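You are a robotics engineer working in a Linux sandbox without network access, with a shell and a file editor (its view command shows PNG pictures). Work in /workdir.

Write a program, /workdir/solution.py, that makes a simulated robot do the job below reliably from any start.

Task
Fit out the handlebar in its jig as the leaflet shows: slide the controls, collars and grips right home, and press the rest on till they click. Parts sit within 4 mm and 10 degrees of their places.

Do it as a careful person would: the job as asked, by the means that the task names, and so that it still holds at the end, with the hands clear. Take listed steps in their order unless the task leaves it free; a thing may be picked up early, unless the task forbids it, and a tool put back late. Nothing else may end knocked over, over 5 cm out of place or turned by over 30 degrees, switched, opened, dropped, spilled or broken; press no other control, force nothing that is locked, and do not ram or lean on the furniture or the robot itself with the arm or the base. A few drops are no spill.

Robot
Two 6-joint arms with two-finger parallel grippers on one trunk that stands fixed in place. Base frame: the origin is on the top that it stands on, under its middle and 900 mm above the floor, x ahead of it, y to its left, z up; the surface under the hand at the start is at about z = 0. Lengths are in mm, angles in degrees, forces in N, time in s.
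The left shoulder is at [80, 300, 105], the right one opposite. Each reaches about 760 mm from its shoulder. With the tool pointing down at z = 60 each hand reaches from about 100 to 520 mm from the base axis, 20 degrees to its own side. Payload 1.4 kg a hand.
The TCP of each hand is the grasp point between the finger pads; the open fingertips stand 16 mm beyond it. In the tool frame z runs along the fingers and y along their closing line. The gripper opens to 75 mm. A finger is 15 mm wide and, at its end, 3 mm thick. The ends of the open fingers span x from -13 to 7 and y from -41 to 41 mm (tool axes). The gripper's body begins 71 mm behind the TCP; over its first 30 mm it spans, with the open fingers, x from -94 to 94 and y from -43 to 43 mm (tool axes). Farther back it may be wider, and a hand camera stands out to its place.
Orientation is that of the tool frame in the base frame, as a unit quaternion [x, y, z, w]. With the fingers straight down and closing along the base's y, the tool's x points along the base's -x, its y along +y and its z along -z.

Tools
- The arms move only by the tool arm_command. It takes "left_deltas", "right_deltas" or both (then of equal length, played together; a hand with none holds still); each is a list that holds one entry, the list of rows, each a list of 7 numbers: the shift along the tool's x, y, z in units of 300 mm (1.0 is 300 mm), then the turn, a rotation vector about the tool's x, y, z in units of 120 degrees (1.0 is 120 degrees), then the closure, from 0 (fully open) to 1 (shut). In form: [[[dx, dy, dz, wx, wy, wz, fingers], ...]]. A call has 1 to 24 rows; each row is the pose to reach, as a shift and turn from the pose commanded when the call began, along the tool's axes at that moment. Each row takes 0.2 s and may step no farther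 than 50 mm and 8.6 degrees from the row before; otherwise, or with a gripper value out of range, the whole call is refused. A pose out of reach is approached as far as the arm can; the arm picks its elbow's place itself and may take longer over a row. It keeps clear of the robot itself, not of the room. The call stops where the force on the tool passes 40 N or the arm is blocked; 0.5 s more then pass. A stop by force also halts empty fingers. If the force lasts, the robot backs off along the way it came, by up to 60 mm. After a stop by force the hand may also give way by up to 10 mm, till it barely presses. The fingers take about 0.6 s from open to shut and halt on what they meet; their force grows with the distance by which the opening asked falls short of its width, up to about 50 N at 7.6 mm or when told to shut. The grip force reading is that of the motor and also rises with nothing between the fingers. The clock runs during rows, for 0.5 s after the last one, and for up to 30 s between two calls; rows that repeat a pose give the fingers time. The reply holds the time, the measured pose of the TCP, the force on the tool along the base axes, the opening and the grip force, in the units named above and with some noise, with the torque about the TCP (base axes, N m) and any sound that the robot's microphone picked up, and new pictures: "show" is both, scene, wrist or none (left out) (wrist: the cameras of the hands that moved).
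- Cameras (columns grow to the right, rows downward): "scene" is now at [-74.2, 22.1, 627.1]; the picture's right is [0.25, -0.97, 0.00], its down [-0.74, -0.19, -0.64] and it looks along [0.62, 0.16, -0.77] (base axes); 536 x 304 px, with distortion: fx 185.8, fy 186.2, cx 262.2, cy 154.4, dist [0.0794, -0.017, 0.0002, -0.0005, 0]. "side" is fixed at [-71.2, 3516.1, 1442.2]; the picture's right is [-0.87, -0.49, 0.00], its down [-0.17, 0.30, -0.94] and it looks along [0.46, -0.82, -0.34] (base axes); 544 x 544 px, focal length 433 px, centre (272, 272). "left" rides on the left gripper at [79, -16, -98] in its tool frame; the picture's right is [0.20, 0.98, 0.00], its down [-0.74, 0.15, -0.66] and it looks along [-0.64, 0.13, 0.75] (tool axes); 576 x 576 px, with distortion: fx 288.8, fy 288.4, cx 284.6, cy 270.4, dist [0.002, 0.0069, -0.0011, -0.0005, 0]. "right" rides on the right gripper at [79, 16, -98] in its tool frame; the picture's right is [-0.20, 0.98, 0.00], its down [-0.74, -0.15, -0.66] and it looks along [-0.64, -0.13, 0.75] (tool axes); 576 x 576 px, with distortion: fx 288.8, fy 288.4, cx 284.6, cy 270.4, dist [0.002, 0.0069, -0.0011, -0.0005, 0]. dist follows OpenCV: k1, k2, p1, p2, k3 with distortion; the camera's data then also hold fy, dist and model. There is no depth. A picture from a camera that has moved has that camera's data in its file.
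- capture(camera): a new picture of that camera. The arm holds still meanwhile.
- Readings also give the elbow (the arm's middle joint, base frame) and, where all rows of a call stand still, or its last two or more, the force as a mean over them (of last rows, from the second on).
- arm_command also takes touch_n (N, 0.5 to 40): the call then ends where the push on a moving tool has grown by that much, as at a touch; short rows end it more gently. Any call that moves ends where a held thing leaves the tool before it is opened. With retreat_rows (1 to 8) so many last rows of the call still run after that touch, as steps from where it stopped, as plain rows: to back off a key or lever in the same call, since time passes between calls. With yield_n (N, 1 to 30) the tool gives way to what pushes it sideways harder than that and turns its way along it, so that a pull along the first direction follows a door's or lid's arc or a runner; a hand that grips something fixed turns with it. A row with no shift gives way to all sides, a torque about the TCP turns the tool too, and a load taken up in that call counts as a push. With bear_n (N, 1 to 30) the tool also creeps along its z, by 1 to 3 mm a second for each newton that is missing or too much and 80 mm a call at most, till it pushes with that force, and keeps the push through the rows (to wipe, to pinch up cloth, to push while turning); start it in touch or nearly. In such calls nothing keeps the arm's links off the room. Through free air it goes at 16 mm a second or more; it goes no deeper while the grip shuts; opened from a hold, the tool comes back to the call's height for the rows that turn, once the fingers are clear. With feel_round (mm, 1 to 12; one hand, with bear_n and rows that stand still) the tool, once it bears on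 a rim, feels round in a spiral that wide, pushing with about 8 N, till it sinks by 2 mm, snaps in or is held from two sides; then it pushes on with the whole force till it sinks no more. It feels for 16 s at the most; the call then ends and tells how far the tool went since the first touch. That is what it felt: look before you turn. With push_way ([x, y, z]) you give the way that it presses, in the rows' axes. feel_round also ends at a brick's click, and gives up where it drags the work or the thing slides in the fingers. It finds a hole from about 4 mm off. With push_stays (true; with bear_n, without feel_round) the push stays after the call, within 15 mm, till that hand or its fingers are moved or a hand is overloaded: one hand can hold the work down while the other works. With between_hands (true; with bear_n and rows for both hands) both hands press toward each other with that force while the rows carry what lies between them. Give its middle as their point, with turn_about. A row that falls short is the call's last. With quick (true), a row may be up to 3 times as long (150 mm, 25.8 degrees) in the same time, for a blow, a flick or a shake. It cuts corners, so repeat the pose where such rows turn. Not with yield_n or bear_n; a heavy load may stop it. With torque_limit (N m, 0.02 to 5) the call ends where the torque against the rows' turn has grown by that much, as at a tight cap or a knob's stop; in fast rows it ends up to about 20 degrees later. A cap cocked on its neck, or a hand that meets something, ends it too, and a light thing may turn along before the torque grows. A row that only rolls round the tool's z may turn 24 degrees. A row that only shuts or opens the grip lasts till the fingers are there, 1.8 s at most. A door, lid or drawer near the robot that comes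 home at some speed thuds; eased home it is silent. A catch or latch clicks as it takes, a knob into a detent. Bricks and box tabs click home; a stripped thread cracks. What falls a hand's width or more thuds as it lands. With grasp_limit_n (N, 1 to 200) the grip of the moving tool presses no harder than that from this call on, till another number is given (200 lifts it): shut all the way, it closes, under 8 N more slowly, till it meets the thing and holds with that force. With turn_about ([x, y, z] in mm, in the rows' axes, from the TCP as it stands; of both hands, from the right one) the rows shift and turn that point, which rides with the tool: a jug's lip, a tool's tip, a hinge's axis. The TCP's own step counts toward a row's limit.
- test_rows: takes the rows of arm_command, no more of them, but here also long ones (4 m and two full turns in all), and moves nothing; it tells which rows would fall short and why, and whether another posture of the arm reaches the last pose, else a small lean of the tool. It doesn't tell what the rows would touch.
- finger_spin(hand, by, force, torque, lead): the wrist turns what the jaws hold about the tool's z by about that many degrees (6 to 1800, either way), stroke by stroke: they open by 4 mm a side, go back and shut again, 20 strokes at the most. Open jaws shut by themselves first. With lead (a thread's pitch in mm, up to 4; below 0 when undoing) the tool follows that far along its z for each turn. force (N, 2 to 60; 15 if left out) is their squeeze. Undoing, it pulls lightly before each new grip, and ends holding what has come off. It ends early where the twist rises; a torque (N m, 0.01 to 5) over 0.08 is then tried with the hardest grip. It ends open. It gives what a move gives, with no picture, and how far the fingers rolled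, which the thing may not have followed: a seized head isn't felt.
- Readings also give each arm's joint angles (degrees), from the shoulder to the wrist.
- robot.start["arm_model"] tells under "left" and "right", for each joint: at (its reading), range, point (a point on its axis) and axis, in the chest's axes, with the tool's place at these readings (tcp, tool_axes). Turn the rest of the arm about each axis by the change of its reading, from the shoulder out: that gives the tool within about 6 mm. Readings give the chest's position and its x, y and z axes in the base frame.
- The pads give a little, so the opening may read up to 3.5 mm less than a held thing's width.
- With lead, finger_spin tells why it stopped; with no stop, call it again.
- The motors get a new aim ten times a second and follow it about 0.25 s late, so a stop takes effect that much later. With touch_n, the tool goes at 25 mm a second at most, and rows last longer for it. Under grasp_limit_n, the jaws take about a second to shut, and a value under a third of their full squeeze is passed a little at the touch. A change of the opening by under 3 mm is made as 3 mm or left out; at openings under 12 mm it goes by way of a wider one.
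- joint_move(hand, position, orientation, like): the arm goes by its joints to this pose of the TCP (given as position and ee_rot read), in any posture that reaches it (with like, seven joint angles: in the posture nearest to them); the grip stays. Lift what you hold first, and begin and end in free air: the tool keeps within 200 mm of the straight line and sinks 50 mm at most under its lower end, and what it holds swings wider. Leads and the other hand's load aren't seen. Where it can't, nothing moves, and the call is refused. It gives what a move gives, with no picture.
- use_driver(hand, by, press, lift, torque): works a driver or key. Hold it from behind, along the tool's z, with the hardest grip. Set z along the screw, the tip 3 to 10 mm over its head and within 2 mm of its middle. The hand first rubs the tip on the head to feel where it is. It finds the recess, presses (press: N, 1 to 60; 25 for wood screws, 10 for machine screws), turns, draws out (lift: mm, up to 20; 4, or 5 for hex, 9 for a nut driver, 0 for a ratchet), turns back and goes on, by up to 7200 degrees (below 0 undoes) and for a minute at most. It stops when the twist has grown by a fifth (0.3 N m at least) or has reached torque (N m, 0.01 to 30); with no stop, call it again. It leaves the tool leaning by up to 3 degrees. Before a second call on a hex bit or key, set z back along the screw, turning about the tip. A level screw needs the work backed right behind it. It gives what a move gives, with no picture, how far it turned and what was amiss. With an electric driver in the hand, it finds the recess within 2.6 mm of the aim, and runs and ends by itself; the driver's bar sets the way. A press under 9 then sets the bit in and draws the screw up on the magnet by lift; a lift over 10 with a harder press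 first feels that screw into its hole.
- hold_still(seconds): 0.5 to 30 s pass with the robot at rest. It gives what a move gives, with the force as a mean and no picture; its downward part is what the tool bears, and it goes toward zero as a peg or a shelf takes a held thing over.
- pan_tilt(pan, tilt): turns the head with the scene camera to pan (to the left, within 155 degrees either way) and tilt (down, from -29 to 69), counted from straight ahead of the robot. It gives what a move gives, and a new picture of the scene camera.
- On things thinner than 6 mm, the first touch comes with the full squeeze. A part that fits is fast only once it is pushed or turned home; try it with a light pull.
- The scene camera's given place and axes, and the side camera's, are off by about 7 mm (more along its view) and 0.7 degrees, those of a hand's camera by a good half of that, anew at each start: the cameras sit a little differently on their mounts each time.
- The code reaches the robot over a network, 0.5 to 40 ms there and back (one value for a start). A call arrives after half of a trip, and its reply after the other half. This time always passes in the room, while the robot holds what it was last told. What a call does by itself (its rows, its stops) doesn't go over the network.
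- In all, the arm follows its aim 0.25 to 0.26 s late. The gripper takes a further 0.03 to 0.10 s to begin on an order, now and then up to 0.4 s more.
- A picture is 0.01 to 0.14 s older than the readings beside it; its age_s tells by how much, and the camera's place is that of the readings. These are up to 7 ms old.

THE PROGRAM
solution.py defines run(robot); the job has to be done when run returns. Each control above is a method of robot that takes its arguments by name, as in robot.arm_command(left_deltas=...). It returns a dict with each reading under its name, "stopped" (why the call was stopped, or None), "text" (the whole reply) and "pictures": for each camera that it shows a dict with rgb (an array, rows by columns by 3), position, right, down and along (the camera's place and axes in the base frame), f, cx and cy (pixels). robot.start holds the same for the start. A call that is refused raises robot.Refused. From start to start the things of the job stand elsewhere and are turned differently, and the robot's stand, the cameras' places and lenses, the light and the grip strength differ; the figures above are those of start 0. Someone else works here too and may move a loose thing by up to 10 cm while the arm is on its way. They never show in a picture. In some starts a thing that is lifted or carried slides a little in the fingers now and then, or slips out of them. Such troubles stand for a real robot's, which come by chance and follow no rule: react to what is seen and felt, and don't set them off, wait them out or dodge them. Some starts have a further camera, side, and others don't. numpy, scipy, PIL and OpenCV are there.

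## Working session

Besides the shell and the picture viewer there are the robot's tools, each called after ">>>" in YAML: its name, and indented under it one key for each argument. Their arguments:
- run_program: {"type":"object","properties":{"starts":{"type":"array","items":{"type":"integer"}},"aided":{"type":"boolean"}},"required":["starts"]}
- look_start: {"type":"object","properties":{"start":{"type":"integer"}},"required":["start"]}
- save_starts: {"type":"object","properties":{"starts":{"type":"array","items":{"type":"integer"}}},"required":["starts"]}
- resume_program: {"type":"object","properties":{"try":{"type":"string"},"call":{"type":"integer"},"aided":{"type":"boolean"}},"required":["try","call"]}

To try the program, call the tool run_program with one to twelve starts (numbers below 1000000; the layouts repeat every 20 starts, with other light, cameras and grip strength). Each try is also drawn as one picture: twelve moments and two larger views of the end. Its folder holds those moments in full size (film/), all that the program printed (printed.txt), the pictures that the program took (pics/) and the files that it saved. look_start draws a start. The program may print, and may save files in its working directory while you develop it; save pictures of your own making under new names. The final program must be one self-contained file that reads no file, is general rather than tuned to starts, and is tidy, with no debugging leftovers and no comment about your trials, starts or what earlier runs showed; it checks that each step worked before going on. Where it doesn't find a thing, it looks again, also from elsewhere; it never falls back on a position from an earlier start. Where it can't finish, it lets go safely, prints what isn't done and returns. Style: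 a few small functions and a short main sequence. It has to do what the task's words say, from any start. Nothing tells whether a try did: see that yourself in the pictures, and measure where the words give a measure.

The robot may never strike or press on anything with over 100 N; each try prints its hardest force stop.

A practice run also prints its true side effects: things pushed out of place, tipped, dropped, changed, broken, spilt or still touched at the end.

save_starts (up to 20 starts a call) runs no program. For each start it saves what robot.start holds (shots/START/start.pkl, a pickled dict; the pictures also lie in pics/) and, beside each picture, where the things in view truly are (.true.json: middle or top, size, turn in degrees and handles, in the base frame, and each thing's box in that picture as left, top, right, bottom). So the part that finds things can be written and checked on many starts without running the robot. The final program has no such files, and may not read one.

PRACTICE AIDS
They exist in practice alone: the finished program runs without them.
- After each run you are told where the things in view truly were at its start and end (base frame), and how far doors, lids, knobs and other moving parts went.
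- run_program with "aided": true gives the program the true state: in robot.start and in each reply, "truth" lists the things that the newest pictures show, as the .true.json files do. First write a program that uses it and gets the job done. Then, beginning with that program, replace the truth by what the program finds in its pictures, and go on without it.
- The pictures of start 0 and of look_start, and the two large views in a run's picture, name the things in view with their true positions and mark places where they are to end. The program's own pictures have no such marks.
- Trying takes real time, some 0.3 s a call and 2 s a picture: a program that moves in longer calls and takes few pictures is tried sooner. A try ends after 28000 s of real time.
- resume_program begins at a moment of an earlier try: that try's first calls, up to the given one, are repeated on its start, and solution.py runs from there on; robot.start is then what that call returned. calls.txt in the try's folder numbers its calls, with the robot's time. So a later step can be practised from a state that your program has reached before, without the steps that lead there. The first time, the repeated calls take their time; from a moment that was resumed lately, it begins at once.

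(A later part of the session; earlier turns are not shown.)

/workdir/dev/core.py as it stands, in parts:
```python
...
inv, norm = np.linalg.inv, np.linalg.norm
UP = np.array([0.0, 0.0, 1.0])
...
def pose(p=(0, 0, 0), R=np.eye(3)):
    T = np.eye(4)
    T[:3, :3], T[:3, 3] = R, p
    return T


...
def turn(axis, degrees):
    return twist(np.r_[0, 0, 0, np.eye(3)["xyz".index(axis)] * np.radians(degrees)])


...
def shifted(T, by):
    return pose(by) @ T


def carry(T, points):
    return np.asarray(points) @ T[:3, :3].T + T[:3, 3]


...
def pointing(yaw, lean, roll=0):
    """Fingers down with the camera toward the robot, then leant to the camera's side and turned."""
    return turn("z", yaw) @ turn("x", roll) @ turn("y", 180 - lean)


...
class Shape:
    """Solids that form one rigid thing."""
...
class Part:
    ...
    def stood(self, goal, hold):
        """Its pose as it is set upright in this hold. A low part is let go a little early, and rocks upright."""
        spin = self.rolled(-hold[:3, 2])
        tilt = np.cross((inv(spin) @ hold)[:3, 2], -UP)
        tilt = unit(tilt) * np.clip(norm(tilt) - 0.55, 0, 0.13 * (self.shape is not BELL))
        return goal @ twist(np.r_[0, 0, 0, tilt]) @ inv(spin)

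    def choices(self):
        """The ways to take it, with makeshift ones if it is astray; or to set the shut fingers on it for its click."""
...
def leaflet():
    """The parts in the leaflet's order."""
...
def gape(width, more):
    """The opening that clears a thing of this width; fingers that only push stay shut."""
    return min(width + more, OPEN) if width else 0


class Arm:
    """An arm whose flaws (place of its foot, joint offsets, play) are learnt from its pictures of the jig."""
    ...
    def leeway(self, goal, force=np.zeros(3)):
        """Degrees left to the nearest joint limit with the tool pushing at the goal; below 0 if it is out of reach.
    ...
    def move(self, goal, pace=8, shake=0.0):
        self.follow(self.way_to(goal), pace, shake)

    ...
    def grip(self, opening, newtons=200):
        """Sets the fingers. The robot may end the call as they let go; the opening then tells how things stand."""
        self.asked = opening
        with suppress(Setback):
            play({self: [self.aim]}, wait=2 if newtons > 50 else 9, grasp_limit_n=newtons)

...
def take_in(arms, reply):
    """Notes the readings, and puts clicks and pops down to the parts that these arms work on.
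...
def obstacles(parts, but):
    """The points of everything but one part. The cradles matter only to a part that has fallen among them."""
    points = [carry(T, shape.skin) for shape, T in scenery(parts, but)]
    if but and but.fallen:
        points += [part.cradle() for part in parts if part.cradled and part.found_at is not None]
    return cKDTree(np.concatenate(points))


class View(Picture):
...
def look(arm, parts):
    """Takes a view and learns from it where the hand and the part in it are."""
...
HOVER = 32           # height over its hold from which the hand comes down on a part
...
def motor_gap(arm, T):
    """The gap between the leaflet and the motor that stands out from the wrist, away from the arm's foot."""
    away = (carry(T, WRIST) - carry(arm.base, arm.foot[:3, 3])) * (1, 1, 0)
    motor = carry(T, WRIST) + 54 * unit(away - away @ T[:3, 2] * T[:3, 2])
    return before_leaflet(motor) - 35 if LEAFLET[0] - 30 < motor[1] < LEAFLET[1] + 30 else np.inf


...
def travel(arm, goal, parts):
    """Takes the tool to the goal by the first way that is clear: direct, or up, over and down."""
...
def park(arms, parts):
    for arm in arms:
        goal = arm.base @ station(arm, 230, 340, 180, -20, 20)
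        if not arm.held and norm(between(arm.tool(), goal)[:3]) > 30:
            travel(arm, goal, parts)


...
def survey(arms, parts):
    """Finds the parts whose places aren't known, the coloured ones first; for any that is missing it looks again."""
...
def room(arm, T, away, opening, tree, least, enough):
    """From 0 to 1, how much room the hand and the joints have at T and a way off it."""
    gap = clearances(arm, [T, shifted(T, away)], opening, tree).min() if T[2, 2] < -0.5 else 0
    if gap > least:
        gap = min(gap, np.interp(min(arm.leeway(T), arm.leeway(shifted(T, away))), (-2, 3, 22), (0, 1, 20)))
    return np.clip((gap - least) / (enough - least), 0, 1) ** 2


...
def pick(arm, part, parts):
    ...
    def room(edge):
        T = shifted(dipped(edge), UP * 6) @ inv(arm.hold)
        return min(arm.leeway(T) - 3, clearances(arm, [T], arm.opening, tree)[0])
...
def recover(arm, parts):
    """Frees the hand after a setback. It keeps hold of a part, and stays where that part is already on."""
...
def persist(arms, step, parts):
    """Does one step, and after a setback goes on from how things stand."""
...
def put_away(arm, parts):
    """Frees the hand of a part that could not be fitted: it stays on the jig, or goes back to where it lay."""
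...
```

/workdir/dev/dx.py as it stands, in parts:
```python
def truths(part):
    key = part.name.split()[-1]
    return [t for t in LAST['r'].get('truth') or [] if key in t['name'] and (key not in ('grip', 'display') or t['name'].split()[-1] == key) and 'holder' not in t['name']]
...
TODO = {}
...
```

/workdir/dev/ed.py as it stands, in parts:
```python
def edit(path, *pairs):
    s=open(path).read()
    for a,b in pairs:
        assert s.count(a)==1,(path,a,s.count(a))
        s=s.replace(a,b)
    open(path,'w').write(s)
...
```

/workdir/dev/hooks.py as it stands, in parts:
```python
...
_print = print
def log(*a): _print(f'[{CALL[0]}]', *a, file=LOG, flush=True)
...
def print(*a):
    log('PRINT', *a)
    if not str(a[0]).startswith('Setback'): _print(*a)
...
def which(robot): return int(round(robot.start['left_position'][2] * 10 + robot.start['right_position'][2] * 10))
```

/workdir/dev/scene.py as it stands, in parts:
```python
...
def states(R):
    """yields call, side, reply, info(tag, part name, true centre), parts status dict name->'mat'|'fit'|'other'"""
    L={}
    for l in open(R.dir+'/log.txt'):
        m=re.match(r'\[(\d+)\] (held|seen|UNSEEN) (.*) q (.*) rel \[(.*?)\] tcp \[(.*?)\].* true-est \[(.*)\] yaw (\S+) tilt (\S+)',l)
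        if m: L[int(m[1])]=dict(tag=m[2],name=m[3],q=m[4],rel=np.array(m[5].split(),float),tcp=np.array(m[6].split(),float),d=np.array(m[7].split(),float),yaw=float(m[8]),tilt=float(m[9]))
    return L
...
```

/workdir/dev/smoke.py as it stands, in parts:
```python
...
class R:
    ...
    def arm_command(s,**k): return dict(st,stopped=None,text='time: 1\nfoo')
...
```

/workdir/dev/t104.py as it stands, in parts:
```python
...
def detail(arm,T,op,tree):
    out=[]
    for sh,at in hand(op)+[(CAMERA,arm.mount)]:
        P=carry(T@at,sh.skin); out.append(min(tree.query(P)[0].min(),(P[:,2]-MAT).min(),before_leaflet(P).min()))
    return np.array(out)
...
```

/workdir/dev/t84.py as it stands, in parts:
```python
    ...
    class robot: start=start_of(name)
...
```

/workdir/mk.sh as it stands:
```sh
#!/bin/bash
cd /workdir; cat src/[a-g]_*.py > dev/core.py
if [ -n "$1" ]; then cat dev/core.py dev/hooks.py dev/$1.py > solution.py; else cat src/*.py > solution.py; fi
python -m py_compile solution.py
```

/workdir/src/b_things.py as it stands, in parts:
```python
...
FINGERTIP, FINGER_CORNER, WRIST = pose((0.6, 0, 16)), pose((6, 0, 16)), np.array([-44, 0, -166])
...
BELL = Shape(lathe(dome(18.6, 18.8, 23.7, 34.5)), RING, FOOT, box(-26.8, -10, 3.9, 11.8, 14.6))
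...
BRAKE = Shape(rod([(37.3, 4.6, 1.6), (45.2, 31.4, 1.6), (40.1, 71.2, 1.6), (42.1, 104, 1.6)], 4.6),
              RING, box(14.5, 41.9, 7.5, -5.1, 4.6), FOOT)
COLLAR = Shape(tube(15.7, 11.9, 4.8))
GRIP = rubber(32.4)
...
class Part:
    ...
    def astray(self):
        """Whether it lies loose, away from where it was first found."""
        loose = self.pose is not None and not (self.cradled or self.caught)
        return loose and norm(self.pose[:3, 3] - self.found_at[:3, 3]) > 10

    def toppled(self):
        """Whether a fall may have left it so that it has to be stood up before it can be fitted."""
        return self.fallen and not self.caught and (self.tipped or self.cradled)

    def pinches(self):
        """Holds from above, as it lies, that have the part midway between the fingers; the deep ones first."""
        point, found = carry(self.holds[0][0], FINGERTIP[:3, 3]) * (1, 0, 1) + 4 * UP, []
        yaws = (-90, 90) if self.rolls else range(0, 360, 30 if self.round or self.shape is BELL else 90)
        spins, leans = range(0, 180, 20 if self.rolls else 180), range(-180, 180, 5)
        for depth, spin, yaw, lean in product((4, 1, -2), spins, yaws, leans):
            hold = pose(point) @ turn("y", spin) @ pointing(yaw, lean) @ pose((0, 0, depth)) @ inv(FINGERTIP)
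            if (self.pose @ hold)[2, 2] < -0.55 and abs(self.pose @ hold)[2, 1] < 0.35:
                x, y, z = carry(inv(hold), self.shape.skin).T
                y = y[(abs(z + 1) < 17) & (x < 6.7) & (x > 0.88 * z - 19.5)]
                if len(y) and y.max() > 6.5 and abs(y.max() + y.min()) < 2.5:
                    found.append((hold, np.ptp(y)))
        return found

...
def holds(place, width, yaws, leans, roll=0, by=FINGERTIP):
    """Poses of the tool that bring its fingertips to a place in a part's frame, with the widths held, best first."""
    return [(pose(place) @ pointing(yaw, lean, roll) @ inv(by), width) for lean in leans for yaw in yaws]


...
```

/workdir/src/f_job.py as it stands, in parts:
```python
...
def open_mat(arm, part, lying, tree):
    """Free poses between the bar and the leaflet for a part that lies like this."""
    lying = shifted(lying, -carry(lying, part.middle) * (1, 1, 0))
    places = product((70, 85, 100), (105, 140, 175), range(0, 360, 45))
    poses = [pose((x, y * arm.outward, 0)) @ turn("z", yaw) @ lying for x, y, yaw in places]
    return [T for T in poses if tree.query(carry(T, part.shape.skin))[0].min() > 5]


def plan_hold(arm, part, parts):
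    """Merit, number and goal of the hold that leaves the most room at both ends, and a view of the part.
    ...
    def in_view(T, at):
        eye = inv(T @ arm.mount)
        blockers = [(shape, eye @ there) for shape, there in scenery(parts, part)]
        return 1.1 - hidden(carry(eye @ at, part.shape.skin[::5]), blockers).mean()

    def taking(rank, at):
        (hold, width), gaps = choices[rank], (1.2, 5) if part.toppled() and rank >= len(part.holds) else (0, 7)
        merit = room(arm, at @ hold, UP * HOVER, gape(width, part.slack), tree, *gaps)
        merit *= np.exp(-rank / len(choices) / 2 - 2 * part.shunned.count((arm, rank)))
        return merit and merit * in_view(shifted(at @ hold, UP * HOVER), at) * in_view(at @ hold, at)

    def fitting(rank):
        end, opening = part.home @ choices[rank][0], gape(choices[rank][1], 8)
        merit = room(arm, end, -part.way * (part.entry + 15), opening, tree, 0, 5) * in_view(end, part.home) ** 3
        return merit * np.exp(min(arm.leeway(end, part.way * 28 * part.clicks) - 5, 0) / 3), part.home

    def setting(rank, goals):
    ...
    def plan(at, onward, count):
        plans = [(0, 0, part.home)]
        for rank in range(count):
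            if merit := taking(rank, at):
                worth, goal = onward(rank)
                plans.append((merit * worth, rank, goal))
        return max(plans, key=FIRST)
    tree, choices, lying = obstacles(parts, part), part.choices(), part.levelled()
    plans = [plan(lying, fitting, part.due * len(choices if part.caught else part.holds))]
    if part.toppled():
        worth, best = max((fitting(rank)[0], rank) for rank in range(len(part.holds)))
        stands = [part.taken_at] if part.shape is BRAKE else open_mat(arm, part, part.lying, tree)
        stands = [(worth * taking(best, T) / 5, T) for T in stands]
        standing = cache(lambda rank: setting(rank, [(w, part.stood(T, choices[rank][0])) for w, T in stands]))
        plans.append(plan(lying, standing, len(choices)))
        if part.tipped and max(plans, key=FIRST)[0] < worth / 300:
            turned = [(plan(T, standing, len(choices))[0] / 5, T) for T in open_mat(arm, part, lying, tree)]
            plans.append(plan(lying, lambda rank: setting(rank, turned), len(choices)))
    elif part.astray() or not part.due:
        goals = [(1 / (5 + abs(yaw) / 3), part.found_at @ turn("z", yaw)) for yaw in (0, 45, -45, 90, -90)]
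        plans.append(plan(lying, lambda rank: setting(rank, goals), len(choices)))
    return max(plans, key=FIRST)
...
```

View /tmp/o.png

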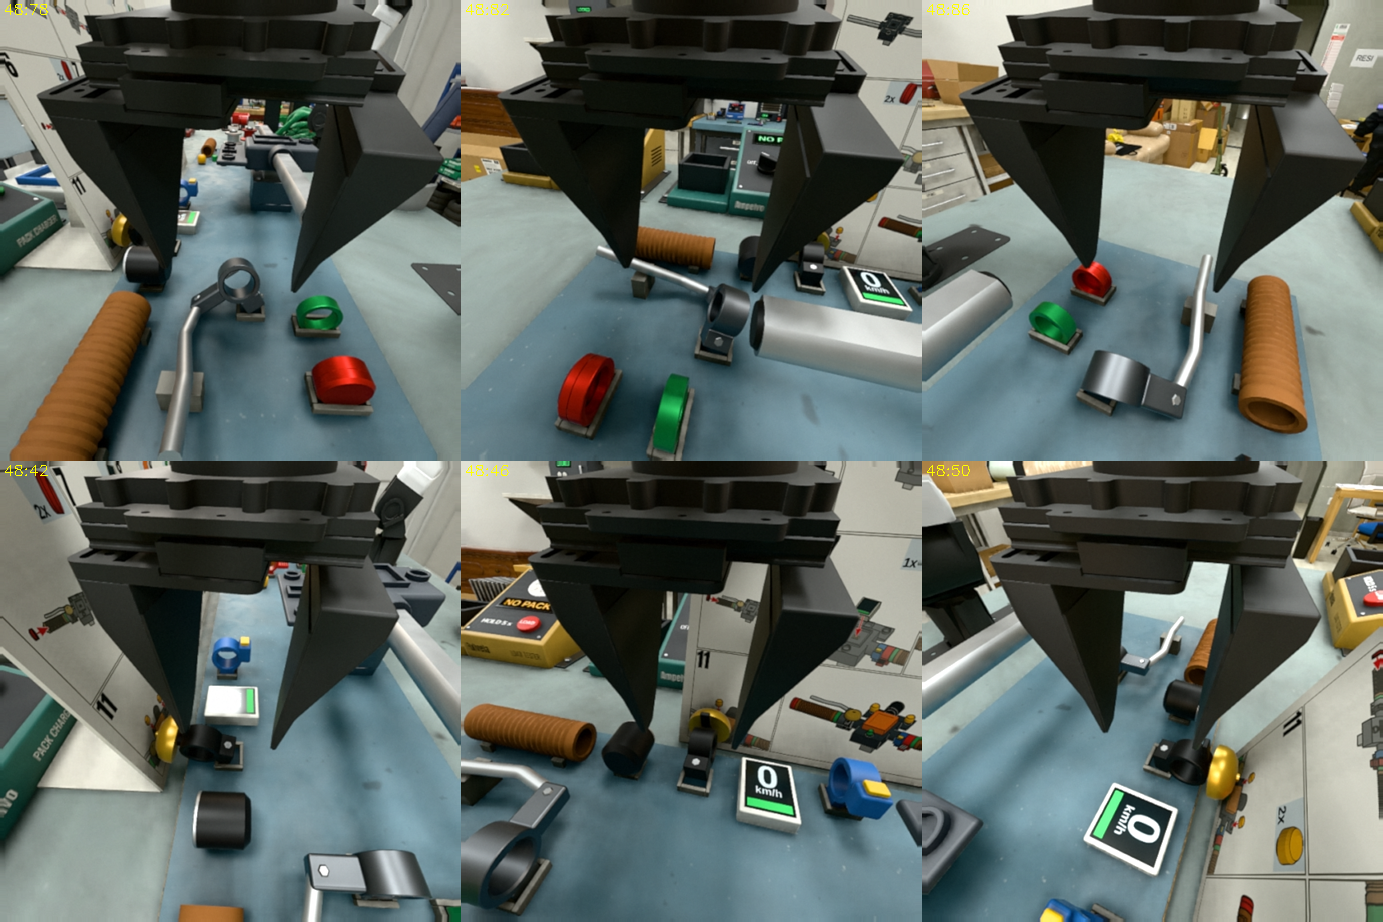

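```bash
cd /workdir && cat > dev/t116.py <<'EOF'
# replay of a planner state: t116.py run index
import sys,time; args=sys.argv[1:]; sys.argv=['x']; exec(open('/workdir/dev/t104.py').read().split("if __name__")[0])
def load(run,i):
    st=pickle.load(open(f'/workdir/runs/{run}/states.pkl','rb'))[i]
    for q in parts: vars(q).update(st['parts'][q.name]); q.shunned=[]
    arm=arms[st['side']]; arm.base,arm.flaws,arm.mount=st['base'],st['flaws'],st['mount']
    return arm,next(q for q in parts if q.name==st['name'])
def d(arm,T,op,tree): return 'yaw %d lean %d roll %d gaps %s motor %.0f lee %.0f/%.0f'%(np.degrees(np.arctan2(-T[0,1],T[1,1])),np.degrees(np.arctan2(-T[2,0],-T[2,2])),np.degrees(np.arcsin(T[2,1])),detail(arm,T,op,tree),min(motor_gap(arm,T),99),arm.leeway(T),arm.leeway(shifted(T,UP*HOVER)))
if args:
    arm,p=load(args[0],int(args[1])); tree=obstacles(parts,p); ch=p.choices(); print(p.name,len(ch),'taken_at',p.taken_at[:3,3])
    for k,(h,w) in enumerate(ch):
        T=p.pose@h; op=gape(w,p.slack)
        if room(arm,T,UP*HOVER,op,tree,0,5)>0 or k<len(p.holds):
            G=p.stood(p.taken_at,h)@h
            print(k,'w %.0f'%w,d(arm,T,op,tree),'|',d(arm,G,op,tree))
EOF
export OMP_NUM_THREADS=1 OPENBLAS_NUM_THREADS=1; python dev/t116.py 039_start148 1 | cut -c1-200 | head -50
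```

```text
brake lever 127 taken_at [ 40.6 220.9 -56. ]
0 w 59 yaw -71 lean 14 roll -32 gaps [-4.8 28.4 11.3 69.4] motor 99 lee 0/-6 | yaw -92 lean 33 roll 0 gaps [17.   0.4 26.6 53.1] motor 99 lee 8/8
1 w 59 yaw -71 lean 12 roll -32 gaps [-4.6 28.3  8.8 70.6] motor 99 lee 0/-7 | yaw -92 lean 33 roll 0 gaps [17.   0.5 26.1 53.8] motor 99 lee 9/9
10 w 18 yaw 6 lean -4 roll 18 gaps [16.4  6.6 24.2 13.1] motor 0 lee 20/13 | yaw -2 lean 29 roll 0 gaps [12.4  0.6  0.5 42.3] motor 99 lee 32/31
11 w 18 yaw 6 lean 0 roll 18 gaps [16.4  8.3 31.6  8.8] motor 17 lee 24/17 | yaw -2 lean 33 roll 0 gaps [11.9  0.5  0.5 46. ] motor 99 lee 29/32
12 w 18 yaw 6 lean 5 roll 18 gaps [16.5  8.  37.   9.1] motor 34 lee 26/22 | yaw -2 lean 34 roll 0 gaps [11.   0.6  0.6 47.4] motor 99 lee 28/32
13 w 18 yaw 6 lean 10 roll 18 gaps [16.5  7.6 30.6 10.8] motor 51 lee 27/26 | yaw -2 lean 37 roll 0 gaps [10.3  0.6  0.2 44.1] motor 99 lee 25/31
14 w 18 yaw 6 lean 15 roll 18 gaps [16.1  7.4 24.  13.2] motor 69 lee 28/27 | yaw -2 lean 42 roll 0 gaps [10.   0.6  0.3 33.3] motor 99 lee 20/26
15 w 18 yaw 6 lean 20 roll 18 gaps [15.8  7.2 17.1 17.1] motor 87 lee 29/28 | yaw -2 lean 47 roll 0 gaps [ 9.7  0.5  0.4 22.5] motor 99 lee 15/22
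16 w 18 yaw 6 lean 25 roll 18 gaps [13.8  7.1  8.2 23.1] motor 99 lee 31/29 | yaw -2 lean 52 roll 0 gaps [ 9.5  0.4  0.3 10.3] motor 99 lee 10/17
52 w 18 yaw 6 lean -4 roll 18 gaps [18.8  8.7 24.4 16. ] motor 1 lee 19/12 | yaw -2 lean 29 roll 0 gaps [14.9  0.5  0.3 44.2] motor 99 lee 33/31
53 w 18 yaw 6 lean 0 roll 18 gaps [18.8 11.1 32.1 11.5] motor 17 lee 24/17 | yaw -2 lean 33 roll 0 gaps [14.2  0.4  0.5 47.7] motor 99 lee 29/32
54 w 18 yaw 6 lean 5 roll 18 gaps [18.7 10.6 37.5 11.2] motor 35 lee 26/21 | yaw -2 lean 34 roll 0 gaps [13.3  0.3  0.5 49. ] motor 99 lee 28/32
55 w 18 yaw 6 lean 10 roll 18 gaps [18.7 10.  30.7 12.8] motor 52 lee 27/26 | yaw -2 lean 37 roll 0 gaps [12.5  0.4  0.2 46.5] motor 99 lee 25/31
56 w 18 yaw 6 lean 15 roll 18 gaps [18.5  9.6 24.  15.3] motor 70 lee 28/27 | yaw -2 lean 42 roll 0 gaps [12.1  0.3  0.4 35.6] motor 99 lee 20/27
57 w 18 yaw 6 lean 20 roll 18 gaps [18.1  9.1 17.1 18.9] motor 88 lee 29/28 | yaw -2 lean 47 roll 0 gaps [11.6  0.5  0.2 24.5] motor 99 lee 15/22
58 w 18 yaw 6 lean 25 roll 18 gaps [13.7  8.6  8.2 24.4] motor 99 lee 31/29 | yaw -2 lean 52 roll 0 gaps [11.2  0.5  0.5 12.1] motor 99 lee 10/17
94 w 18 yaw 6 lean -4 roll 18 gaps [21.4 10.7 24.6 18.7] motor 1 lee 18/11 | yaw -2 lean 29 roll 0 gaps [17.5  0.4  0.3 46.2] motor 99 lee 33/31
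95 w 18 yaw 6 lean 0 roll 18 gaps [21.3 13.9 32.5 14.4] motor 18 lee 23/16 | yaw -2 lean 33 roll 0 gaps [16.7  0.4  0.6 49.5] motor 99 lee 29/32
96 w 18 yaw 6 lean 5 roll 18 gaps [21.2 13.3 38.1 13.1] motor 35 lee 26/21 | yaw -2 lean 34 roll 0 gaps [15.7  0.4  0.5 50.8] motor 99 lee 28/32
97 w 18 yaw 6 lean 10 roll 18 gaps [21.1 12.7 31.2 14.9] motor 53 lee 27/25 | yaw -2 lean 37 roll 0 gaps [14.9  0.6  0.2 48.9] motor 99 lee 25/32
98 w 18 yaw 6 lean 15 roll 18 gaps [20.9 12.1 24.2 17.4] motor 72 lee 28/27 | yaw -2 lean 42 roll 0 gaps [14.2  0.4  0.6 37.8] motor 99 lee 20/27
99 w 18 yaw 6 lean 20 roll 18 gaps [20.2 11.5 17.1 20.6] motor 90 lee 29/28 | yaw -2 lean 47 roll 0 gaps [13.6  0.2  0.4 26.5] motor 99 lee 15/22
100 w 18 yaw 6 lean 25 roll 18 gaps [13.7 10.8  8.2 25.7] motor 99 lee 30/29 | yaw -2 lean 52 roll 0 gaps [13.1  0.4  0.4 13.9] motor 99 lee 10/17
```

```bash
cd /workdir && cat >> dev/t116.py <<'EOF'
    if '-a' in args:
        for k,(h,w) in enumerate(ch): print(k,'w %.0f'%w,d(arm,p.pose@h,gape(w,p.slack),tree))
EOF
export OMP_NUM_THREADS=1 OPENBLAS_NUM_THREADS=1; python dev/t116.py 039_start148 0 -a | cut -c1-200 | awk 'NR<4 || NR%3==0' | head -60
```

```text
bell 133 taken_at [128.6 143.7 -56. ]
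0 w 37 yaw -121 lean 41 roll -76 gaps [ -99.7  -65.6 -218.2  -98.7] motor -215 lee -61/-65 | yaw -89 lean 15 roll 0 gaps [17.2 38.6 23.5 80.9] motor 8 lee 22/17
20 w 37 yaw -5 lean 42 roll -6 gaps [-0.3  6.4  6.1 18.6] motor 59 lee 30/29 | yaw 0 lean 120 roll 0 gaps [  2.3   3.5 -56.3 -93.7] motor 99 lee -33/-28
64 w 37 yaw -5 lean 42 roll -6 gaps [ 2.2  8.9  8.5 16. ] motor 62 lee 30/29 | yaw 0 lean 120 roll 0 gaps [  1.1   0.7 -57.8 -95.2] motor 99 lee -33/-29
108 w 37 yaw -5 lean 42 roll -6 gaps [ 4.6 11.3 11.  13.5] motor 64 lee 30/29 | yaw 0 lean 120 roll 0 gaps [  0.6   0.1 -59.3 -96.7] motor 99 lee -34/-29
0 w 37 yaw -121 lean 41 roll -76 gaps [ -99.7  -65.6 -218.2  -98.7] motor -215 lee -61/-65
3 w 37 yaw -5 lean -42 roll -6 gaps [-121.6 -111.2 -180.3    4.3] motor -205 lee -32/-37
6 w 37 yaw -5 lean -27 roll -6 gaps [-112.5 -102.1 -135.9   37.2] motor -173 lee -17/-21
9 w 37 yaw -5 lean -12 roll -6 gaps [-95.5 -85.1 -95.8  68.5] motor -131 lee -1/-6
12 w 37 yaw -5 lean 2 roll -6 gaps [-71.8 -61.4 -72.6  75.1] motor -82 lee 17/14
15 w 37 yaw -5 lean 17 roll -6 gaps [-44.5 -34.2 -45.5  38.1] motor -28 lee 22/21
18 w 37 yaw -5 lean 32 roll -6 gaps [-15.5  -5.3 -15.1  20.9] motor 25 lee 27/26
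21 w 37 yaw -5 lean 47 roll -6 gaps [-0.   6.7 16.7 22. ] motor 76 lee 31/30
24 w 37 yaw 174 lean -47 roll 6 gaps [ 6.2 -1.2 -0.9 44.5] motor 99 lee -41/-41
27 w 37 yaw 174 lean -32 roll 6 gaps [ 7.4  0.5 11.  12.1] motor 92 lee -42/-42
30 w 37 yaw 174 lean -17 roll 6 gaps [  6.9   0.1  29.5 -26.7] motor 52 lee -45/-45
33 w 37 yaw 174 lean -2 roll 6 gaps [  6.7  -0.   13.5 -63.9] motor 7 lee -49/-49
36 w 37 yaw 174 lean 12 roll 6 gaps [  4.9  -5.5  -7.6 -96.1] motor -41 lee -52/-52
39 w 37 yaw 174 lean 27 roll 6 gaps [ -16.   -26.4  -49.5 -121.2] motor -87 lee -57/-57
42 w 37 yaw 174 lean 42 roll 6 gaps [ -34.9  -45.3 -103.7 -137.4] motor -128 lee -63/-64
45 w 37 yaw -5 lean -52 roll -6 gaps [-125.  -114.6 -205.   -19.8] motor -221 lee -43/-47
48 w 37 yaw -5 lean -37 roll -6 gaps [-120.9 -110.5 -168.2   13.9] motor -197 lee -28/-32
51 w 37 yaw -5 lean -22 roll -6 gaps [-108.3  -97.9 -119.3   47.3] motor -161 lee -12/-17
54 w 37 yaw -5 lean -7 roll -6 gaps [-88.1 -77.7 -87.7  78.4] motor -115 lee 5/-1
57 w 37 yaw -5 lean 7 roll -6 gaps [-61.7 -51.3 -63.1  63.6] motor -63 lee 19/17
60 w 37 yaw -5 lean 22 roll -6 gaps [-33.5 -23.2 -34.   27.9] motor -9 lee 24/23
63 w 37 yaw -5 lean 37 roll -6 gaps [-3.2  7.  -2.3 17.6] motor 45 lee 29/27
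66 w 37 yaw -5 lean 52 roll -6 gaps [ 3.   9.7 20.6 16.8] motor 94 lee 32/32
69 w 37 yaw 174 lean -42 roll 6 gaps [ 9.7  0.4  0.2 36.4] motor 99 lee -41/-41
72 w 37 yaw 174 lean -27 roll 6 gaps [ 9.   0.9 14.9  1.4] motor 81 lee -43/-43
75 w 37 yaw 174 lean -12 roll 6 gaps [  8.    1.2  27.5 -38.3] motor 38 lee -46/-46
78 w 37 yaw 174 lean 2 roll 6 gaps [  7.2   0.5   7.3 -74.9] motor -9 lee -50/-50
81 w 37 yaw 174 lean 17 roll 6 gaps [  -2.6  -13.   -17.8 -105.7] motor -57 lee -54/-62
84 w 37 yaw 174 lean 32 roll 6 gaps [ -23.7  -34.1  -69.4 -128.8] motor -102 lee -59/-59
87 w 37 yaw 174 lean 47 roll 6 gaps [ -42.3  -52.7 -122.1 -142.4] motor -143 lee -65/-67
90 w 36 yaw -5 lean -47 roll -6 gaps [-126.3 -116.1 -196.1  -10.3] motor -216 lee -38/-43
93 w 36 yaw -5 lean -32 roll -6 gaps [-118.6 -108.4 -154.2   24. ] motor -187 lee -23/-28
96 w 37 yaw -5 lean -17 roll -6 gaps [-102.7  -92.3 -105.9   57.6] motor -147 lee -8/-12
99 w 37 yaw -5 lean -2 roll -6 gaps [-79.5 -69.1 -79.7  88.3] motor -98 lee 12/5
102 w 37 yaw -5 lean 12 roll -6 gaps [-51.1 -40.9 -52.6  51.9] motor -44 lee 20/19
105 w 37 yaw -5 lean 27 roll -6 gaps [-21.7 -11.4 -21.7  19.4] motor 11 lee 26/24
108 w 37 yaw -5 lean 42 roll -6 gaps [ 4.6 11.3 11.  13.5] motor 64 lee 30/29
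111 w 37 yaw 174 lean -52 roll 6 gaps [ 1.8 -7.3 -7.4 59.9] motor 99 lee -40/-40
114 w 37 yaw 174 lean -37 roll 6 gaps [12.2  0.1  9.2 27.6] motor 99 lee -42/-42
117 w 37 yaw 174 lean -22 roll 6 gaps [ 10.3   3.6  23.2 -10.4] motor 69 lee -44/-44
120 w 37 yaw 174 lean -7 roll 6 gaps [  8.6   1.9  21.8 -50.1] motor 24 lee -47/-47
123 w 37 yaw 174 lean 7 roll 6 gaps [  7.2   0.5   0.7 -85.8] motor -25 lee -51/-51
126 w 37 yaw 174 lean 22 roll 6 gaps [ -10.5  -20.8  -31.6 -115. ] motor -73 lee -63/-56
129 w 36 yaw 174 lean 37 roll 6 gaps [ -31.7  -42.   -89.1 -135.8] motor -118 lee -61/-62
132 w 36 yaw 174 lean 52 roll 6 gaps [ -49.8  -60.1 -139.9 -146.8] motor -156 lee -68/-70
```

```bash
cd /workdir && cp -r src dev/src_v14a && python - <<'EOF'
exec(open('/workdir/dev/ed.py').read())
edit('/workdir/src/b_things.py',
('''        point, found = carry(self.holds[0][0], FINGERTIP[:3, 3]) * (1, 0, 1) + 4 * UP, []
        yaws = (-90, 90) if self.rolls else range(0, 360, 30 if self.round or self.shape is BELL else 90)
        spins, leans = range(0, 180, 20 if self.rolls else 180), range(-180, 180, 5)
        for depth, spin, yaw, lean in product((4, 1, -2), spins, yaws, leans):
            hold = pose(point) @ turn("y", spin) @ pointing(yaw, lean) @ pose((0, 0, depth)) @ inv(FINGERTIP)
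''','''        waist, found = pose(carry(self.holds[0][0], FINGERTIP[:3, 3]) * (1, 0, 1) + 4 * UP), []
        spins, yaws = [0], range(0, 360, 30 if self.round or self.shape is BELL else 90)
        if self.rolls or self.shape is BRAKE:
            waist, spins, yaws = waist if self.rolls else BLADE, range(0, 180, 10), (-90, 90)
        for depth, spin, yaw, lean in product((6, 2, -2), spins, yaws, range(-180, 180, 5)):
            hold = waist @ turn("y", spin) @ pointing(yaw, lean) @ pose((0, 0, depth)) @ inv(FINGERTIP)
'''),
('''y.max() > 6.5 and''','''y.max() > 4.3 and'''),
('''COLLAR = Shape(''','''BLADE = pose((43.4, 45, 1.6)) @ turn("z", 7.3)           # where the brake lever's blade can be pinched
COLLAR = Shape('''))
edit('/workdir/src/f_job.py',
('''    def taking(rank, at):
        (hold, width), gaps = choices[rank], (1.2, 5) if part.toppled() and rank >= len(part.holds) else (0, 7)
        merit = room(arm, at @ hold, UP * HOVER, gape(width, part.slack), tree, *gaps)
''','''    def least(rank):
        return 1.2 * (part.toppled() and rank >= len(part.holds))

    def taking(rank, at):
        hold, width = choices[rank]
        merit = room(arm, at @ hold, UP * HOVER, gape(width, part.slack), tree, least(rank), 5 if least(rank) else 7)
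'''),
('''opening, tree, 0, 5) * in_view(end, part.home) ** 3
        return merit * np.exp(min(arm.leeway(end, part.way * 28 * part.clicks) - 5, 0) / 3), part.home
''','''opening, tree, least(rank), 5)
        merit = merit and merit * in_view(end, part.home) ** 3
        return merit and merit * np.exp(min(arm.leeway(end, part.way * 28 * part.clicks) - 5, 0) / 3), part.home
'''),
('''len(choices if part.caught else part.holds))]
    if part.toppled():
''','''len(part.holds if part.astray() and not part.toppled() else choices))]
    if part.toppled() and part.shape is not BRAKE:
'''),
('''        stands = [part.taken_at] if part.shape is BRAKE else open_mat(arm, part, part.lying, tree)
        stands = [(worth * taking(best, T) / 5, T) for T in stands]
''','''        stands = [(worth * taking(best, T) / 5, T) for T in open_mat(arm, part, part.lying, tree)]
'''))
EOF
./mk.sh dx; cat > dev/t117.py <<'EOF'
# plan for recorded planner states: t117.py run:index ...
import sys; specs=sys.argv[1:]; sys.argv=['x']; exec(open('/workdir/dev/t116.py').read())
for sp in specs:
    run,i=sp.split(':'); arm,p=load(run,int(i)); t0=time.time(); m,rank,goal=plan_hold(arm,p,parts); h,w=p.choices()[rank]; tree=obstacles(parts,p); op=gape(w,p.slack)
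    print(sp,p.name,'m %.4f'%m,'rank',rank,len(p.choices()),'w %.1f'%w,'DIRECT' if goal is p.home else goal[:3,3],'t %.0f'%(time.time()-t0)); print('   ',d(arm,p.pose@h,op,tree),'\n   ',d(arm,goal@h,op,tree),'tip',(h@FINGERTIP)[:3,3],flush=True)
EOF
export OMP_NUM_THREADS=1 OPENBLAS_NUM_THREADS=1; (python dev/t117.py 039_start148:1 039_start149:1 039_start150:1 > /tmp/a.txt &  python dev/t117.py 039_start148:0 > /tmp/b.txt; wait); cat /tmp/a.txt /tmp/b.txt
```

```text
039_start148:1 brake lever m 0.6645 rank 310 360 w 7.8 DIRECT t 7
    yaw -79 lean -7 roll 6 gaps [  5.5   8.6  23.1 105.5] motor 57 lee 28/26 
    yaw -82 lean 14 roll 40 gaps [34.9  2.3 37.6 47.4] motor 99 lee 31/31 tip [42.1 45.4  3.1]
039_start149:1 brake lever m 0.8154 rank 96 463 w 9.1 DIRECT t 11
    yaw -81 lean 4 roll -1 gaps [  8.8  10.9  37.4 100.3] motor 99 lee 27/24 
    yaw -82 lean 24 roll 29 gaps [39.3  2.9 33.6 41. ] motor 99 lee 32/31 tip [46.4 42.8 -3.1]
039_start150:1 brake lever m 0.6748 rank 382 460 w 7.8 DIRECT t 10
    yaw -83 lean -6 roll 7 gaps [  7.5   8.6  19.2 116.1] motor 64 lee 29/27 
    yaw -82 lean 14 roll 40 gaps [32.   2.3 32.3 55.2] motor 99 lee 31/31 tip [42.1 45.4  3.1]
039_start148:0 bell m 0.0000 rank 0 133 w 37.2 DIRECT t 50
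    yaw -121 lean 41 roll -76 gaps [ -99.7  -65.6 -218.2  -98.7] motor -215 lee -61/-65 
    yaw -90 lean 15 roll 0 gaps [18.9 20.2 83.9 82.9] motor 99 lee 18/11 tip [ 0.  0. 19.]
```

```bash
cd /workdir && python - <<'EOF'
exec(open('/workdir/dev/ed.py').read())
edit('/workdir/src/b_things.py',
('''        spins, yaws = [0], range(0, 360, 30 if self.round or self.shape is BELL else 90)
        if self.rolls or self.shape is BRAKE:
            waist, spins, yaws = waist if self.rolls else BLADE, range(0, 180, 10), (-90, 90)
        for depth, spin, yaw, lean in product((6, 2, -2), spins, yaws, range(-180, 180, 5)):
''','''        depths, spins, yaws = (4, 1, -2), [0], range(0, 360, 30 if self.round or self.shape is BELL else 90)
        if self.rolls:
            spins, yaws = range(0, 180, 20), (-90, 90)
        if self.shape is BRAKE:
            waist, depths, spins, yaws = BLADE, (8, 5), range(0, 180, 10), (-90, 90)
        for depth, spin, yaw, lean in product(depths, spins, yaws, range(-180, 180, 5)):
'''))
EOF
./mk.sh dx; export OMP_NUM_THREADS=1 OPENBLAS_NUM_THREADS=1; (python dev/t117.py 039_start148:1 039_start149:1 039_start150:1 > /tmp/a.txt &  python dev/sim.py full 0 2>&1 | grep -E "PLAN|SETB" | cut -c1-110 > /tmp/b.txt; wait); cat /tmp/a.txt /tmp/b.txt
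```

```text
039_start148:1 brake lever m 0.0093 rank 93 274 w 9.1 DIRECT t 4
    yaw -76 lean -2 roll -2 gaps [  1.5   9.   37.8 102.5] motor 99 lee 26/20 
    yaw -82 lean 19 roll 29 gaps [39.6  2.8 34.3 36.4] motor 99 lee 32/30 tip [47.5 42.8 -4.9]
039_start149:1 brake lever m 0.7891 rank 95 348 w 9.1 DIRECT t 8
    yaw -81 lean 0 roll -1 gaps [  8.6  10.9  35.9 103. ] motor 99 lee 27/24 
    yaw -82 lean 19 roll 29 gaps [38.8  2.8 34.2 43.4] motor 99 lee 32/30 tip [47.5 42.8 -4.9]
039_start150:1 brake lever m 0.5552 rank 94 346 w 9.1 DIRECT t 7
    yaw -79 lean -1 roll -1 gaps [  4.3   8.9  34.3 110.7] motor 99 lee 27/24 
    yaw -82 lean 19 roll 29 gaps [38.8  2.8 34.2 45.2] motor 99 lee 32/30 tip [47.5 42.8 -4.9]
t41 n24 PLAN light switch right t None lean 20 yaw [90, 90] 39.8 merit 0.03 
t91 n51 PLAN bell left t None lean 15 yaw [-90, -90] 37.2 merit 0.55 
t136 n78 PLAN throttle right t None lean 38 yaw [90, 90] 51.4 merit 0.66 
t210 n122 PLAN brake lever left t None lean 36 yaw [-90, -90] 58.8 merit 0.00 
t256 n148 PLAN right collar right t None lean 20 yaw [90, 90] 31.4 merit 0.44 
t297 n173 PLAN left collar left t None lean 30 yaw [-90, -90] 31.4 merit 0.06 
t338 n198 PLAN right grip right t None lean 20 yaw [90, 90] 32.6 merit 0.56 
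t380 n222 PLAN left grip left t None lean 20 yaw [-90, -90] 32.6 merit 0.56 
t418 n245 PLAN right end cap right t None lean 18 yaw [90, 90] 31.4 merit 1.50 
t444 n259 PLAN left end cap left t None lean 13 yaw [-90, -90] 31.4 merit 1.18 
t508 n296 PLAN display left t None lean 25 yaw [-90, -90] 49.6 merit 1.12 
t560 n323 PLAN cover right t None lean 20 yaw [0, 0] 53.8 merit 0.70 
t610 n349 PLAN key right t None lean 25 yaw [15, 15] 13.6 merit 0.57 
t669 n378 PLAN lamp left t None lean 20 yaw [-90, -90] 32 merit 0.50 
t721 n405 PLAN right signal right t None lean 10 yaw [75, 75] 19.2 merit 1.34 
t778 n433 PLAN left signal left t None lean 30 yaw [-75, -75] 19.2 merit 0.96 
```

```bash
cd /workdir && sed -i 's/BLADE = pose((43.4, 45, 1.6))/BLADE = pose((44.1, 40, 1.6))/' src/b_things.py && ./mk.sh dx; export OMP_NUM_THREADS=1 OPENBLAS_NUM_THREADS=1; python dev/t117.py 039_start148:1 039_start149:1 039_start150:1; python - <<'EOF'
import pickle,numpy as np
np.set_printoptions(precision=2,suppress=True)
for s in range(143,148):
    for d in pickle.load(open(f'/workdir/runs/037_start{s}/drops.pkl','rb')):
        if d['truth']: t=d['truth'][0]; print(s,d['name'],'from',(d['at'][:3,3]+[250,70,94]).round(),t['centre'],t['yaw'],t['tilt']) if d['name'] in('bell','brake lever') else 0
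EOF
```

```text
039_start148:1 brake lever m 0.7471 rank 90 271 w 9.5 DIRECT t 5
    yaw -76 lean 2 roll -2 gaps [ 5.8 11.7 38.3 96.1] motor 99 lee 26/21 
    yaw -82 lean 24 roll 29 gaps [40.2  2.4 31.4 28.4] motor 99 lee 32/31 tip [48.1 37.1 -4.7]
039_start149:1 brake lever m 0.7919 rank 92 346 w 9.5 DIRECT t 8
    yaw -81 lean 4 roll -1 gaps [ 9.8 10.8 36.3 95.8] motor 99 lee 27/25 
    yaw -82 lean 24 roll 29 gaps [39.3  2.4 31.4 35.6] motor 99 lee 33/31 tip [48.1 37.1 -4.7]
039_start150:1 brake lever m 0.7448 rank 125 344 w 9.8 DIRECT t 8
    yaw -76 lean 3 roll -10 gaps [ 8.2 14.1 28.6 99.8] motor 99 lee 23/16 
    yaw -82 lean 24 roll 20 gaps [43.1  7.6 38.6 42. ] motor 99 lee 31/29 tip [47.  37.  -5.2]
143 bell from [378. 214.  88.] [381.0, 212.0, 44.0] -90.0 14
143 brake lever from [292. 291.  69.] [317.0, 334.0, 40.0] -92.0 35
144 bell from [377. 213. 138.] [248.0, 209.0, 32.0] -77.0 81
144 brake lever from [290. 291.  67.] [309.0, 339.0, 44.0] -83.0 38
145 bell from [375. 214. 114.] [403.0, 212.0, 36.0] -91.0 76
145 brake lever from [293. 286.  79.] [313.0, 337.0, 37.0] -91.0 15
146 bell from [375. 219. 135.] [370.0, 217.0, 49.0] -91.0 0
146 brake lever from [295. 287.  68.] [316.0, 336.0, 38.0] -93.0 20
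147 bell from [363. 232. 139.] [345.0, 256.0, 27.0] -161.0 82
147 brake lever from [294. 289.  69.] [312.0, 342.0, 45.0] -87.0 40
```

```bash
cd /workdir && cat dev/dx.py > dev/dy.py && cat >> dev/dy.py <<'EOF'
def pivot(arm, part, parts):
    def tell(tag):
        r = arm.robot.capture(camera=arm.side)
        log('PIVOT', tag, 'op', arm.opening, 'F', r.get(arm.side + '_gripper_force'), [(t['centre'], t['tilt']) for t in truths(part)])
    part.due = True; pick(arm, part, parts)
    for lean, forces in ((-35, (8, 4, 2, 1)), ):
        T = pose((85, 190, -10)) @ pointing(-90, lean) @ inv(FINGERTIP)
        travel(arm, T, parts); tell(('lean', lean))
        for n in forces:
            arm.grip(0, newtons=n); tell(n)
            with suppress(Setback):
                for _ in range(2): arm.move(T, shake=3)
            tell((n, 'shaken'))
            with suppress(Setback):
                r = arm.robot.arm_command(left_deltas=[[[0.03 * s, 0, 0, 0, 0, 0, 1] for s in (1, -1, 1, -1, 1, -1, 0, 0)]]); take_in([arm], r)
            tell((n, 'swung'))
    arm.grip(0); look(arm, parts)
def experiment(robot):
    rng = np.random.default_rng(which(robot)); parts = leaflet()
    arms = [Arm(robot, side, parts) for side in ("right", "left")]
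    arms[0].other, arms[1].other = arms[::-1]
    survey(arms, parts)
    try: pivot(arms[1], parts[1], parts)
    except Setback as e: log('PIVOT setback', e); recover(arms[1], parts)
    names = ['bell', 'brake lever']
    TODO.update({'brake lever': rng.uniform(15, 130)}); log('TODO', TODO)
    for part in parts:
        if part.name not in names: continue
        part.due = True
        try:
            persist(arms, [part], parts); _print('OK', part.name)
        except Setback as e:
            log('SKIP', part.name, e); _print('FAILED', part.name, e)
            for a in arms:
                with suppress(Setback): put_away(a, parts)
    park(arms, parts)
EOF
./mk.sh dy
```

```text
(no output)
```

>>> run_program:
  starts: [151,152]
  aided: true

```text
start 151: the program ran to its end; ended at 586 s after 185 calls; force stops 0; side effects: none; picture: runs/040_start151/film.png
truly, at the start (base frame, mm): brass bell middle [374.0, 212.0, 42.0], turned -90.0 degrees; hand brake lever middle [309.0, 340.0, 33.0], turned -90.0 degrees; light switch middle [381.0, 102.0, 35.0], turned -90.0 degrees; thumb throttle middle [310.0, -200.0, 33.0], turned -90.0 degrees; grip collar middle [240.0, 308.0, 28.0], turned 162.0 degrees; ribbed grip middle [382.0, 358.0, 28.0], turned 180.0 degrees; grip collar middle [240.0, -204.0, 28.0], turned -5.0 degrees; ribbed grip middle [382.0, -254.0, 28.0], turned -180.0 degrees; bar end cap middle [240.0, 356.0, 28.0], turned 174.0 degrees; bar end cap middle [240.0, -252.0, 28.0], turned 174.0 degrees; speed display middle [378.0, 158.0, 19.0], turned -90.0 degrees; display cover middle [308.0, -276.0, 21.0], turned -90.0 degrees; power key middle [360.0, -174.0, 20.0], turned -90.0 degrees; front lamp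 middle [379.0, 267.0, 32.0], turned -90.0 degrees; turn signal middle [336.0, -142.0, 24.0], turned -90.0 degrees; turn signal middle [388.0, -142.0, 24.0], turned -90.0 degrees
truly, at the end (base frame, mm): brass bell middle [246.0, 135.0, 98.0], turned -90.0 degrees; hand brake lever middle [287.0, 344.0, 28.0], turned -64.0 degrees; light switch middle [382.0, 102.0, 35.0], turned -90.0 degrees; thumb throttle middle [310.0, -200.0, 33.0], turned -90.0 degrees; grip collar middle [240.0, 308.0, 28.0], turned 0.0 degrees; ribbed grip middle [382.0, 358.0, 29.0], turned 180.0 degrees; grip collar middle [240.0, -204.0, 28.0], turned -173.0 degrees; ribbed grip middle [382.0, -254.0, 29.0], turned -180.0 degrees; bar end cap middle [240.0, 356.0, 28.0], turned 14.0 degrees; bar end cap middle [240.0, -252.0, 28.0], turned 172.0 degrees; speed display middle [378.0, 158.0, 19.0], turned -90.0 degrees; display cover middle [308.0, -276.0, 21.0], turned -90.0 degrees; power key middle [360.0, -174.0, 20.0], turned -90.0 degrees; front lamp middle [379.0, 267.0, 32.0], turned -90.0 degrees; turn signal middle [336.0, -142.0, 24.0], turned -90.0 degrees; turn signal middle [388.0, -142.0, 24.0], turned -90.0 degrees
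OK bell
FAILED brake lever the brake lever could not be found

start 152: the program ran to its end; ended at 366 s after 151 calls; force stops 0; side effects: none; picture: runs/040_start152/film.png
truly, at the start (base frame, mm): brass bell middle [374.0, 212.0, 42.0], turned -90.0 degrees; hand brake lever middle [309.0, 340.0, 33.0], turned -90.0 degrees; light switch middle [381.0, 102.0, 35.0], turned -90.0 degrees; thumb throttle middle [310.0, -200.0, 33.0], turned -90.0 degrees; grip collar middle [240.0, 308.0, 28.0], turned 162.0 degrees; ribbed grip middle [382.0, 358.0, 28.0], turned 180.0 degrees; grip collar middle [240.0, -204.0, 28.0], turned -5.0 degrees; ribbed grip middle [382.0, -254.0, 28.0], turned -180.0 degrees; bar end cap middle [240.0, 356.0, 28.0], turned 174.0 degrees; bar end cap middle [240.0, -252.0, 28.0], turned 174.0 degrees; speed display middle [378.0, 158.0, 19.0], turned -90.0 degrees; display cover middle [308.0, -276.0, 21.0], turned -90.0 degrees; power key middle [360.0, -174.0, 20.0], turned -90.0 degrees; front lamp middle [379.0, 267.0, 32.0], turned -90.0 degrees; turn signal middle [336.0, -142.0, 24.0], turned -90.0 degrees; turn signal middle [388.0, -142.0, 24.0], turned -90.0 degrees
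truly, at the end (base frame, mm): brass bell middle [246.0, 136.0, 97.0], turned -90.0 degrees; hand brake lever middle [267.0, 201.0, 85.0], turned -90.0 degrees; light switch middle [381.0, 102.0, 35.0], turned -90.0 degrees; thumb throttle middle [310.0, -200.0, 33.0], turned -90.0 degrees; grip collar middle [240.0, 308.0, 28.0], turned 180.0 degrees; ribbed grip middle [382.0, 358.0, 29.0], turned 180.0 degrees; grip collar middle [240.0, -204.0, 28.0], turned 0.0 degrees; ribbed grip middle [382.0, -254.0, 29.0], turned -180.0 degrees; bar end cap middle [240.0, 356.0, 28.0], turned 178.0 degrees; bar end cap middle [240.0, -252.0, 28.0], turned 12.0 degrees; speed display middle [378.0, 158.0, 19.0], turned -90.0 degrees; display cover middle [308.0, -276.0, 21.0], turned -90.0 degrees; power key middle [360.0, -174.0, 20.0], turned -90.0 degrees; front lamp middle [378.0, 267.0, 32.0], turned -90.0 degrees; turn signal middle [336.0, -142.0, 24.0], turned -90.0 degrees; turn signal middle [388.0, -142.0, 24.0], turned -90.0 degrees
OK bell
OK brake lever
```

```bash
cd /workdir; grep PIVOT runs/040_start151/log.txt | cut -c1-150;  for s in 151 152; do echo == $s; grep -E "TODO|DROP|FALLEN|FPLAN|SKIP|PRINT|END|Error|PLAN" runs/040_start$s/log.txt | cut -c1-250; done;  grep PIVOT runs/040_start152/log.txt | cut -c1-150 | tail -4
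```

```text
[33] PIVOT ('lean', -35) op 36.9 F None [([330.0, 265.0, 69.0], 49)]
[35] PIVOT 8 op 36.9 F None [([331.0, 266.0, 70.0], 49)]
[38] PIVOT (8, 'shaken') op 36.9 F None [([332.0, 268.0, 71.0], 49)]
[40] PIVOT (8, 'swung') op 36.9 F None [([332.0, 267.0, 71.0], 49)]
[42] PIVOT 4 op 37.2 F None [([332.0, 267.0, 71.0], 49)]
[45] PIVOT (4, 'shaken') op 37.2 F None [([330.0, 269.0, 71.0], 49)]
[47] PIVOT (4, 'swung') op 37.2 F None [([330.0, 268.0, 71.0], 49)]
[49] PIVOT 2 op 37.2 F None [([330.0, 268.0, 71.0], 49)]
[52] PIVOT (2, 'shaken') op 37.2 F None [([332.0, 268.0, 72.0], 49)]
[54] PIVOT (2, 'swung') op 37.2 F None [([332.0, 268.0, 72.0], 49)]
[56] PIVOT 1 op 37.2 F None [([332.0, 268.0, 72.0], 49)]
[59] PIVOT (1, 'shaken') op 37.2 F None [([331.0, 268.0, 72.0], 49)]
[61] PIVOT (1, 'swung') op 37.2 F None [([331.0, 268.0, 72.0], 49)]
== 151
[24] PLAN bell left t 47.0 lean 15 yaw [-90, -90] 37.2 merit 0.68 
[63] TODO {'brake lever': 117.58050553935101}
[87] PLAN brake lever left t 200.2 lean 36 yaw [-90, -90] 58.8 merit 0.01 
[96] DROP brake lever from [283.9 297.7 138.7]
[99] PRINT Setback: dropped on purpose.
[115] FALLEN brake lever NOT cpu 64 views 5 place [300.1 316.3] tipped False est [317.2 363.9   7.1] tilt 0 yaw 0 | true [([287.0, 344.0, 28.0], [113.0, 69.0, 42.0], -64.0, 33)]
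[144] FALLEN brake lever NOT cpu 69 views 5 place [360. 286.] tipped False est [377.1 333.6   7.1] tilt 0 yaw 0 | true [([287.0, 344.0, 28.0], [113.0, 69.0, 42.0], -64.0, 33)]
[155] FALLEN brake lever NOT cpu 69 views 5 place [380. 242.] tipped False est [397.1 289.6   7.1] tilt 0 yaw 0 | true [([287.0, 344.0, 28.0], [113.0, 69.0, 42.0], -64.0, 33)]
[166] FALLEN brake lever NOT cpu 74 views 5 place [ 324. -266.] tipped False est [ 341.1 -218.4    7.1] tilt 0 yaw 0 | true [([287.0, 344.0, 28.0], [113.0, 69.0, 42.0], -64.0, 33)]
[177] FALLEN brake lever NOT cpu 70 views 5 place [ 368. -218.] tipped False est [ 385.1 -170.4    7.1] tilt 0 yaw 0 | true [([287.0, 344.0, 28.0], [113.0, 69.0, 42.0], -64.0, 33)]
[177] SKIP brake lever the brake lever could not be found
[185] END cpu 532.513083286 time 585.6
== 152
[24] PLAN bell left t 47.3 lean 15 yaw [-85, -90] 37.2 merit 0.24 
[67] TODO {'brake lever': 74.15269435091906}
[89] PLAN brake lever left t 204.0 lean 36 yaw [-90, -90] 58.8 merit 0.01 
[99] DROP brake lever from [293.1 290.6 116.6]
[102] PRINT Setback: dropped on purpose.
[118] FALLEN brake lever found cpu 61 views 5 place [309.9 308.3] tipped True est [311.5 341.9  36.5] tilt 42 yaw 22 | true [([311.0, 343.0, 46.0], [113.0, 69.0, 42.0], -83.0, 41)]
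[118] PLAN brake lever left t 266.4 lean 38 yaw [-75, -83] 9.496987368565613 merit 0.05 
[118] FPLAN brake lever left cpu 6 merit 0.0510 rank 94 of 2 home tipped True
[151] END cpu 119.739134428 time 365.8
[58] PIVOT (2, 'swung') op 37.2 F None [([330.0, 270.0, 73.0], 49)]
[60] PIVOT 1 op 37.2 F None [([330.0, 270.0, 73.0], 49)]
[63] PIVOT (1, 'shaken') op 37.2 F None [([330.0, 270.0, 72.0], 49)]
[65] PIVOT (1, 'swung') op 37.2 F None [([330.0, 271.0, 72.0], 49)]
```

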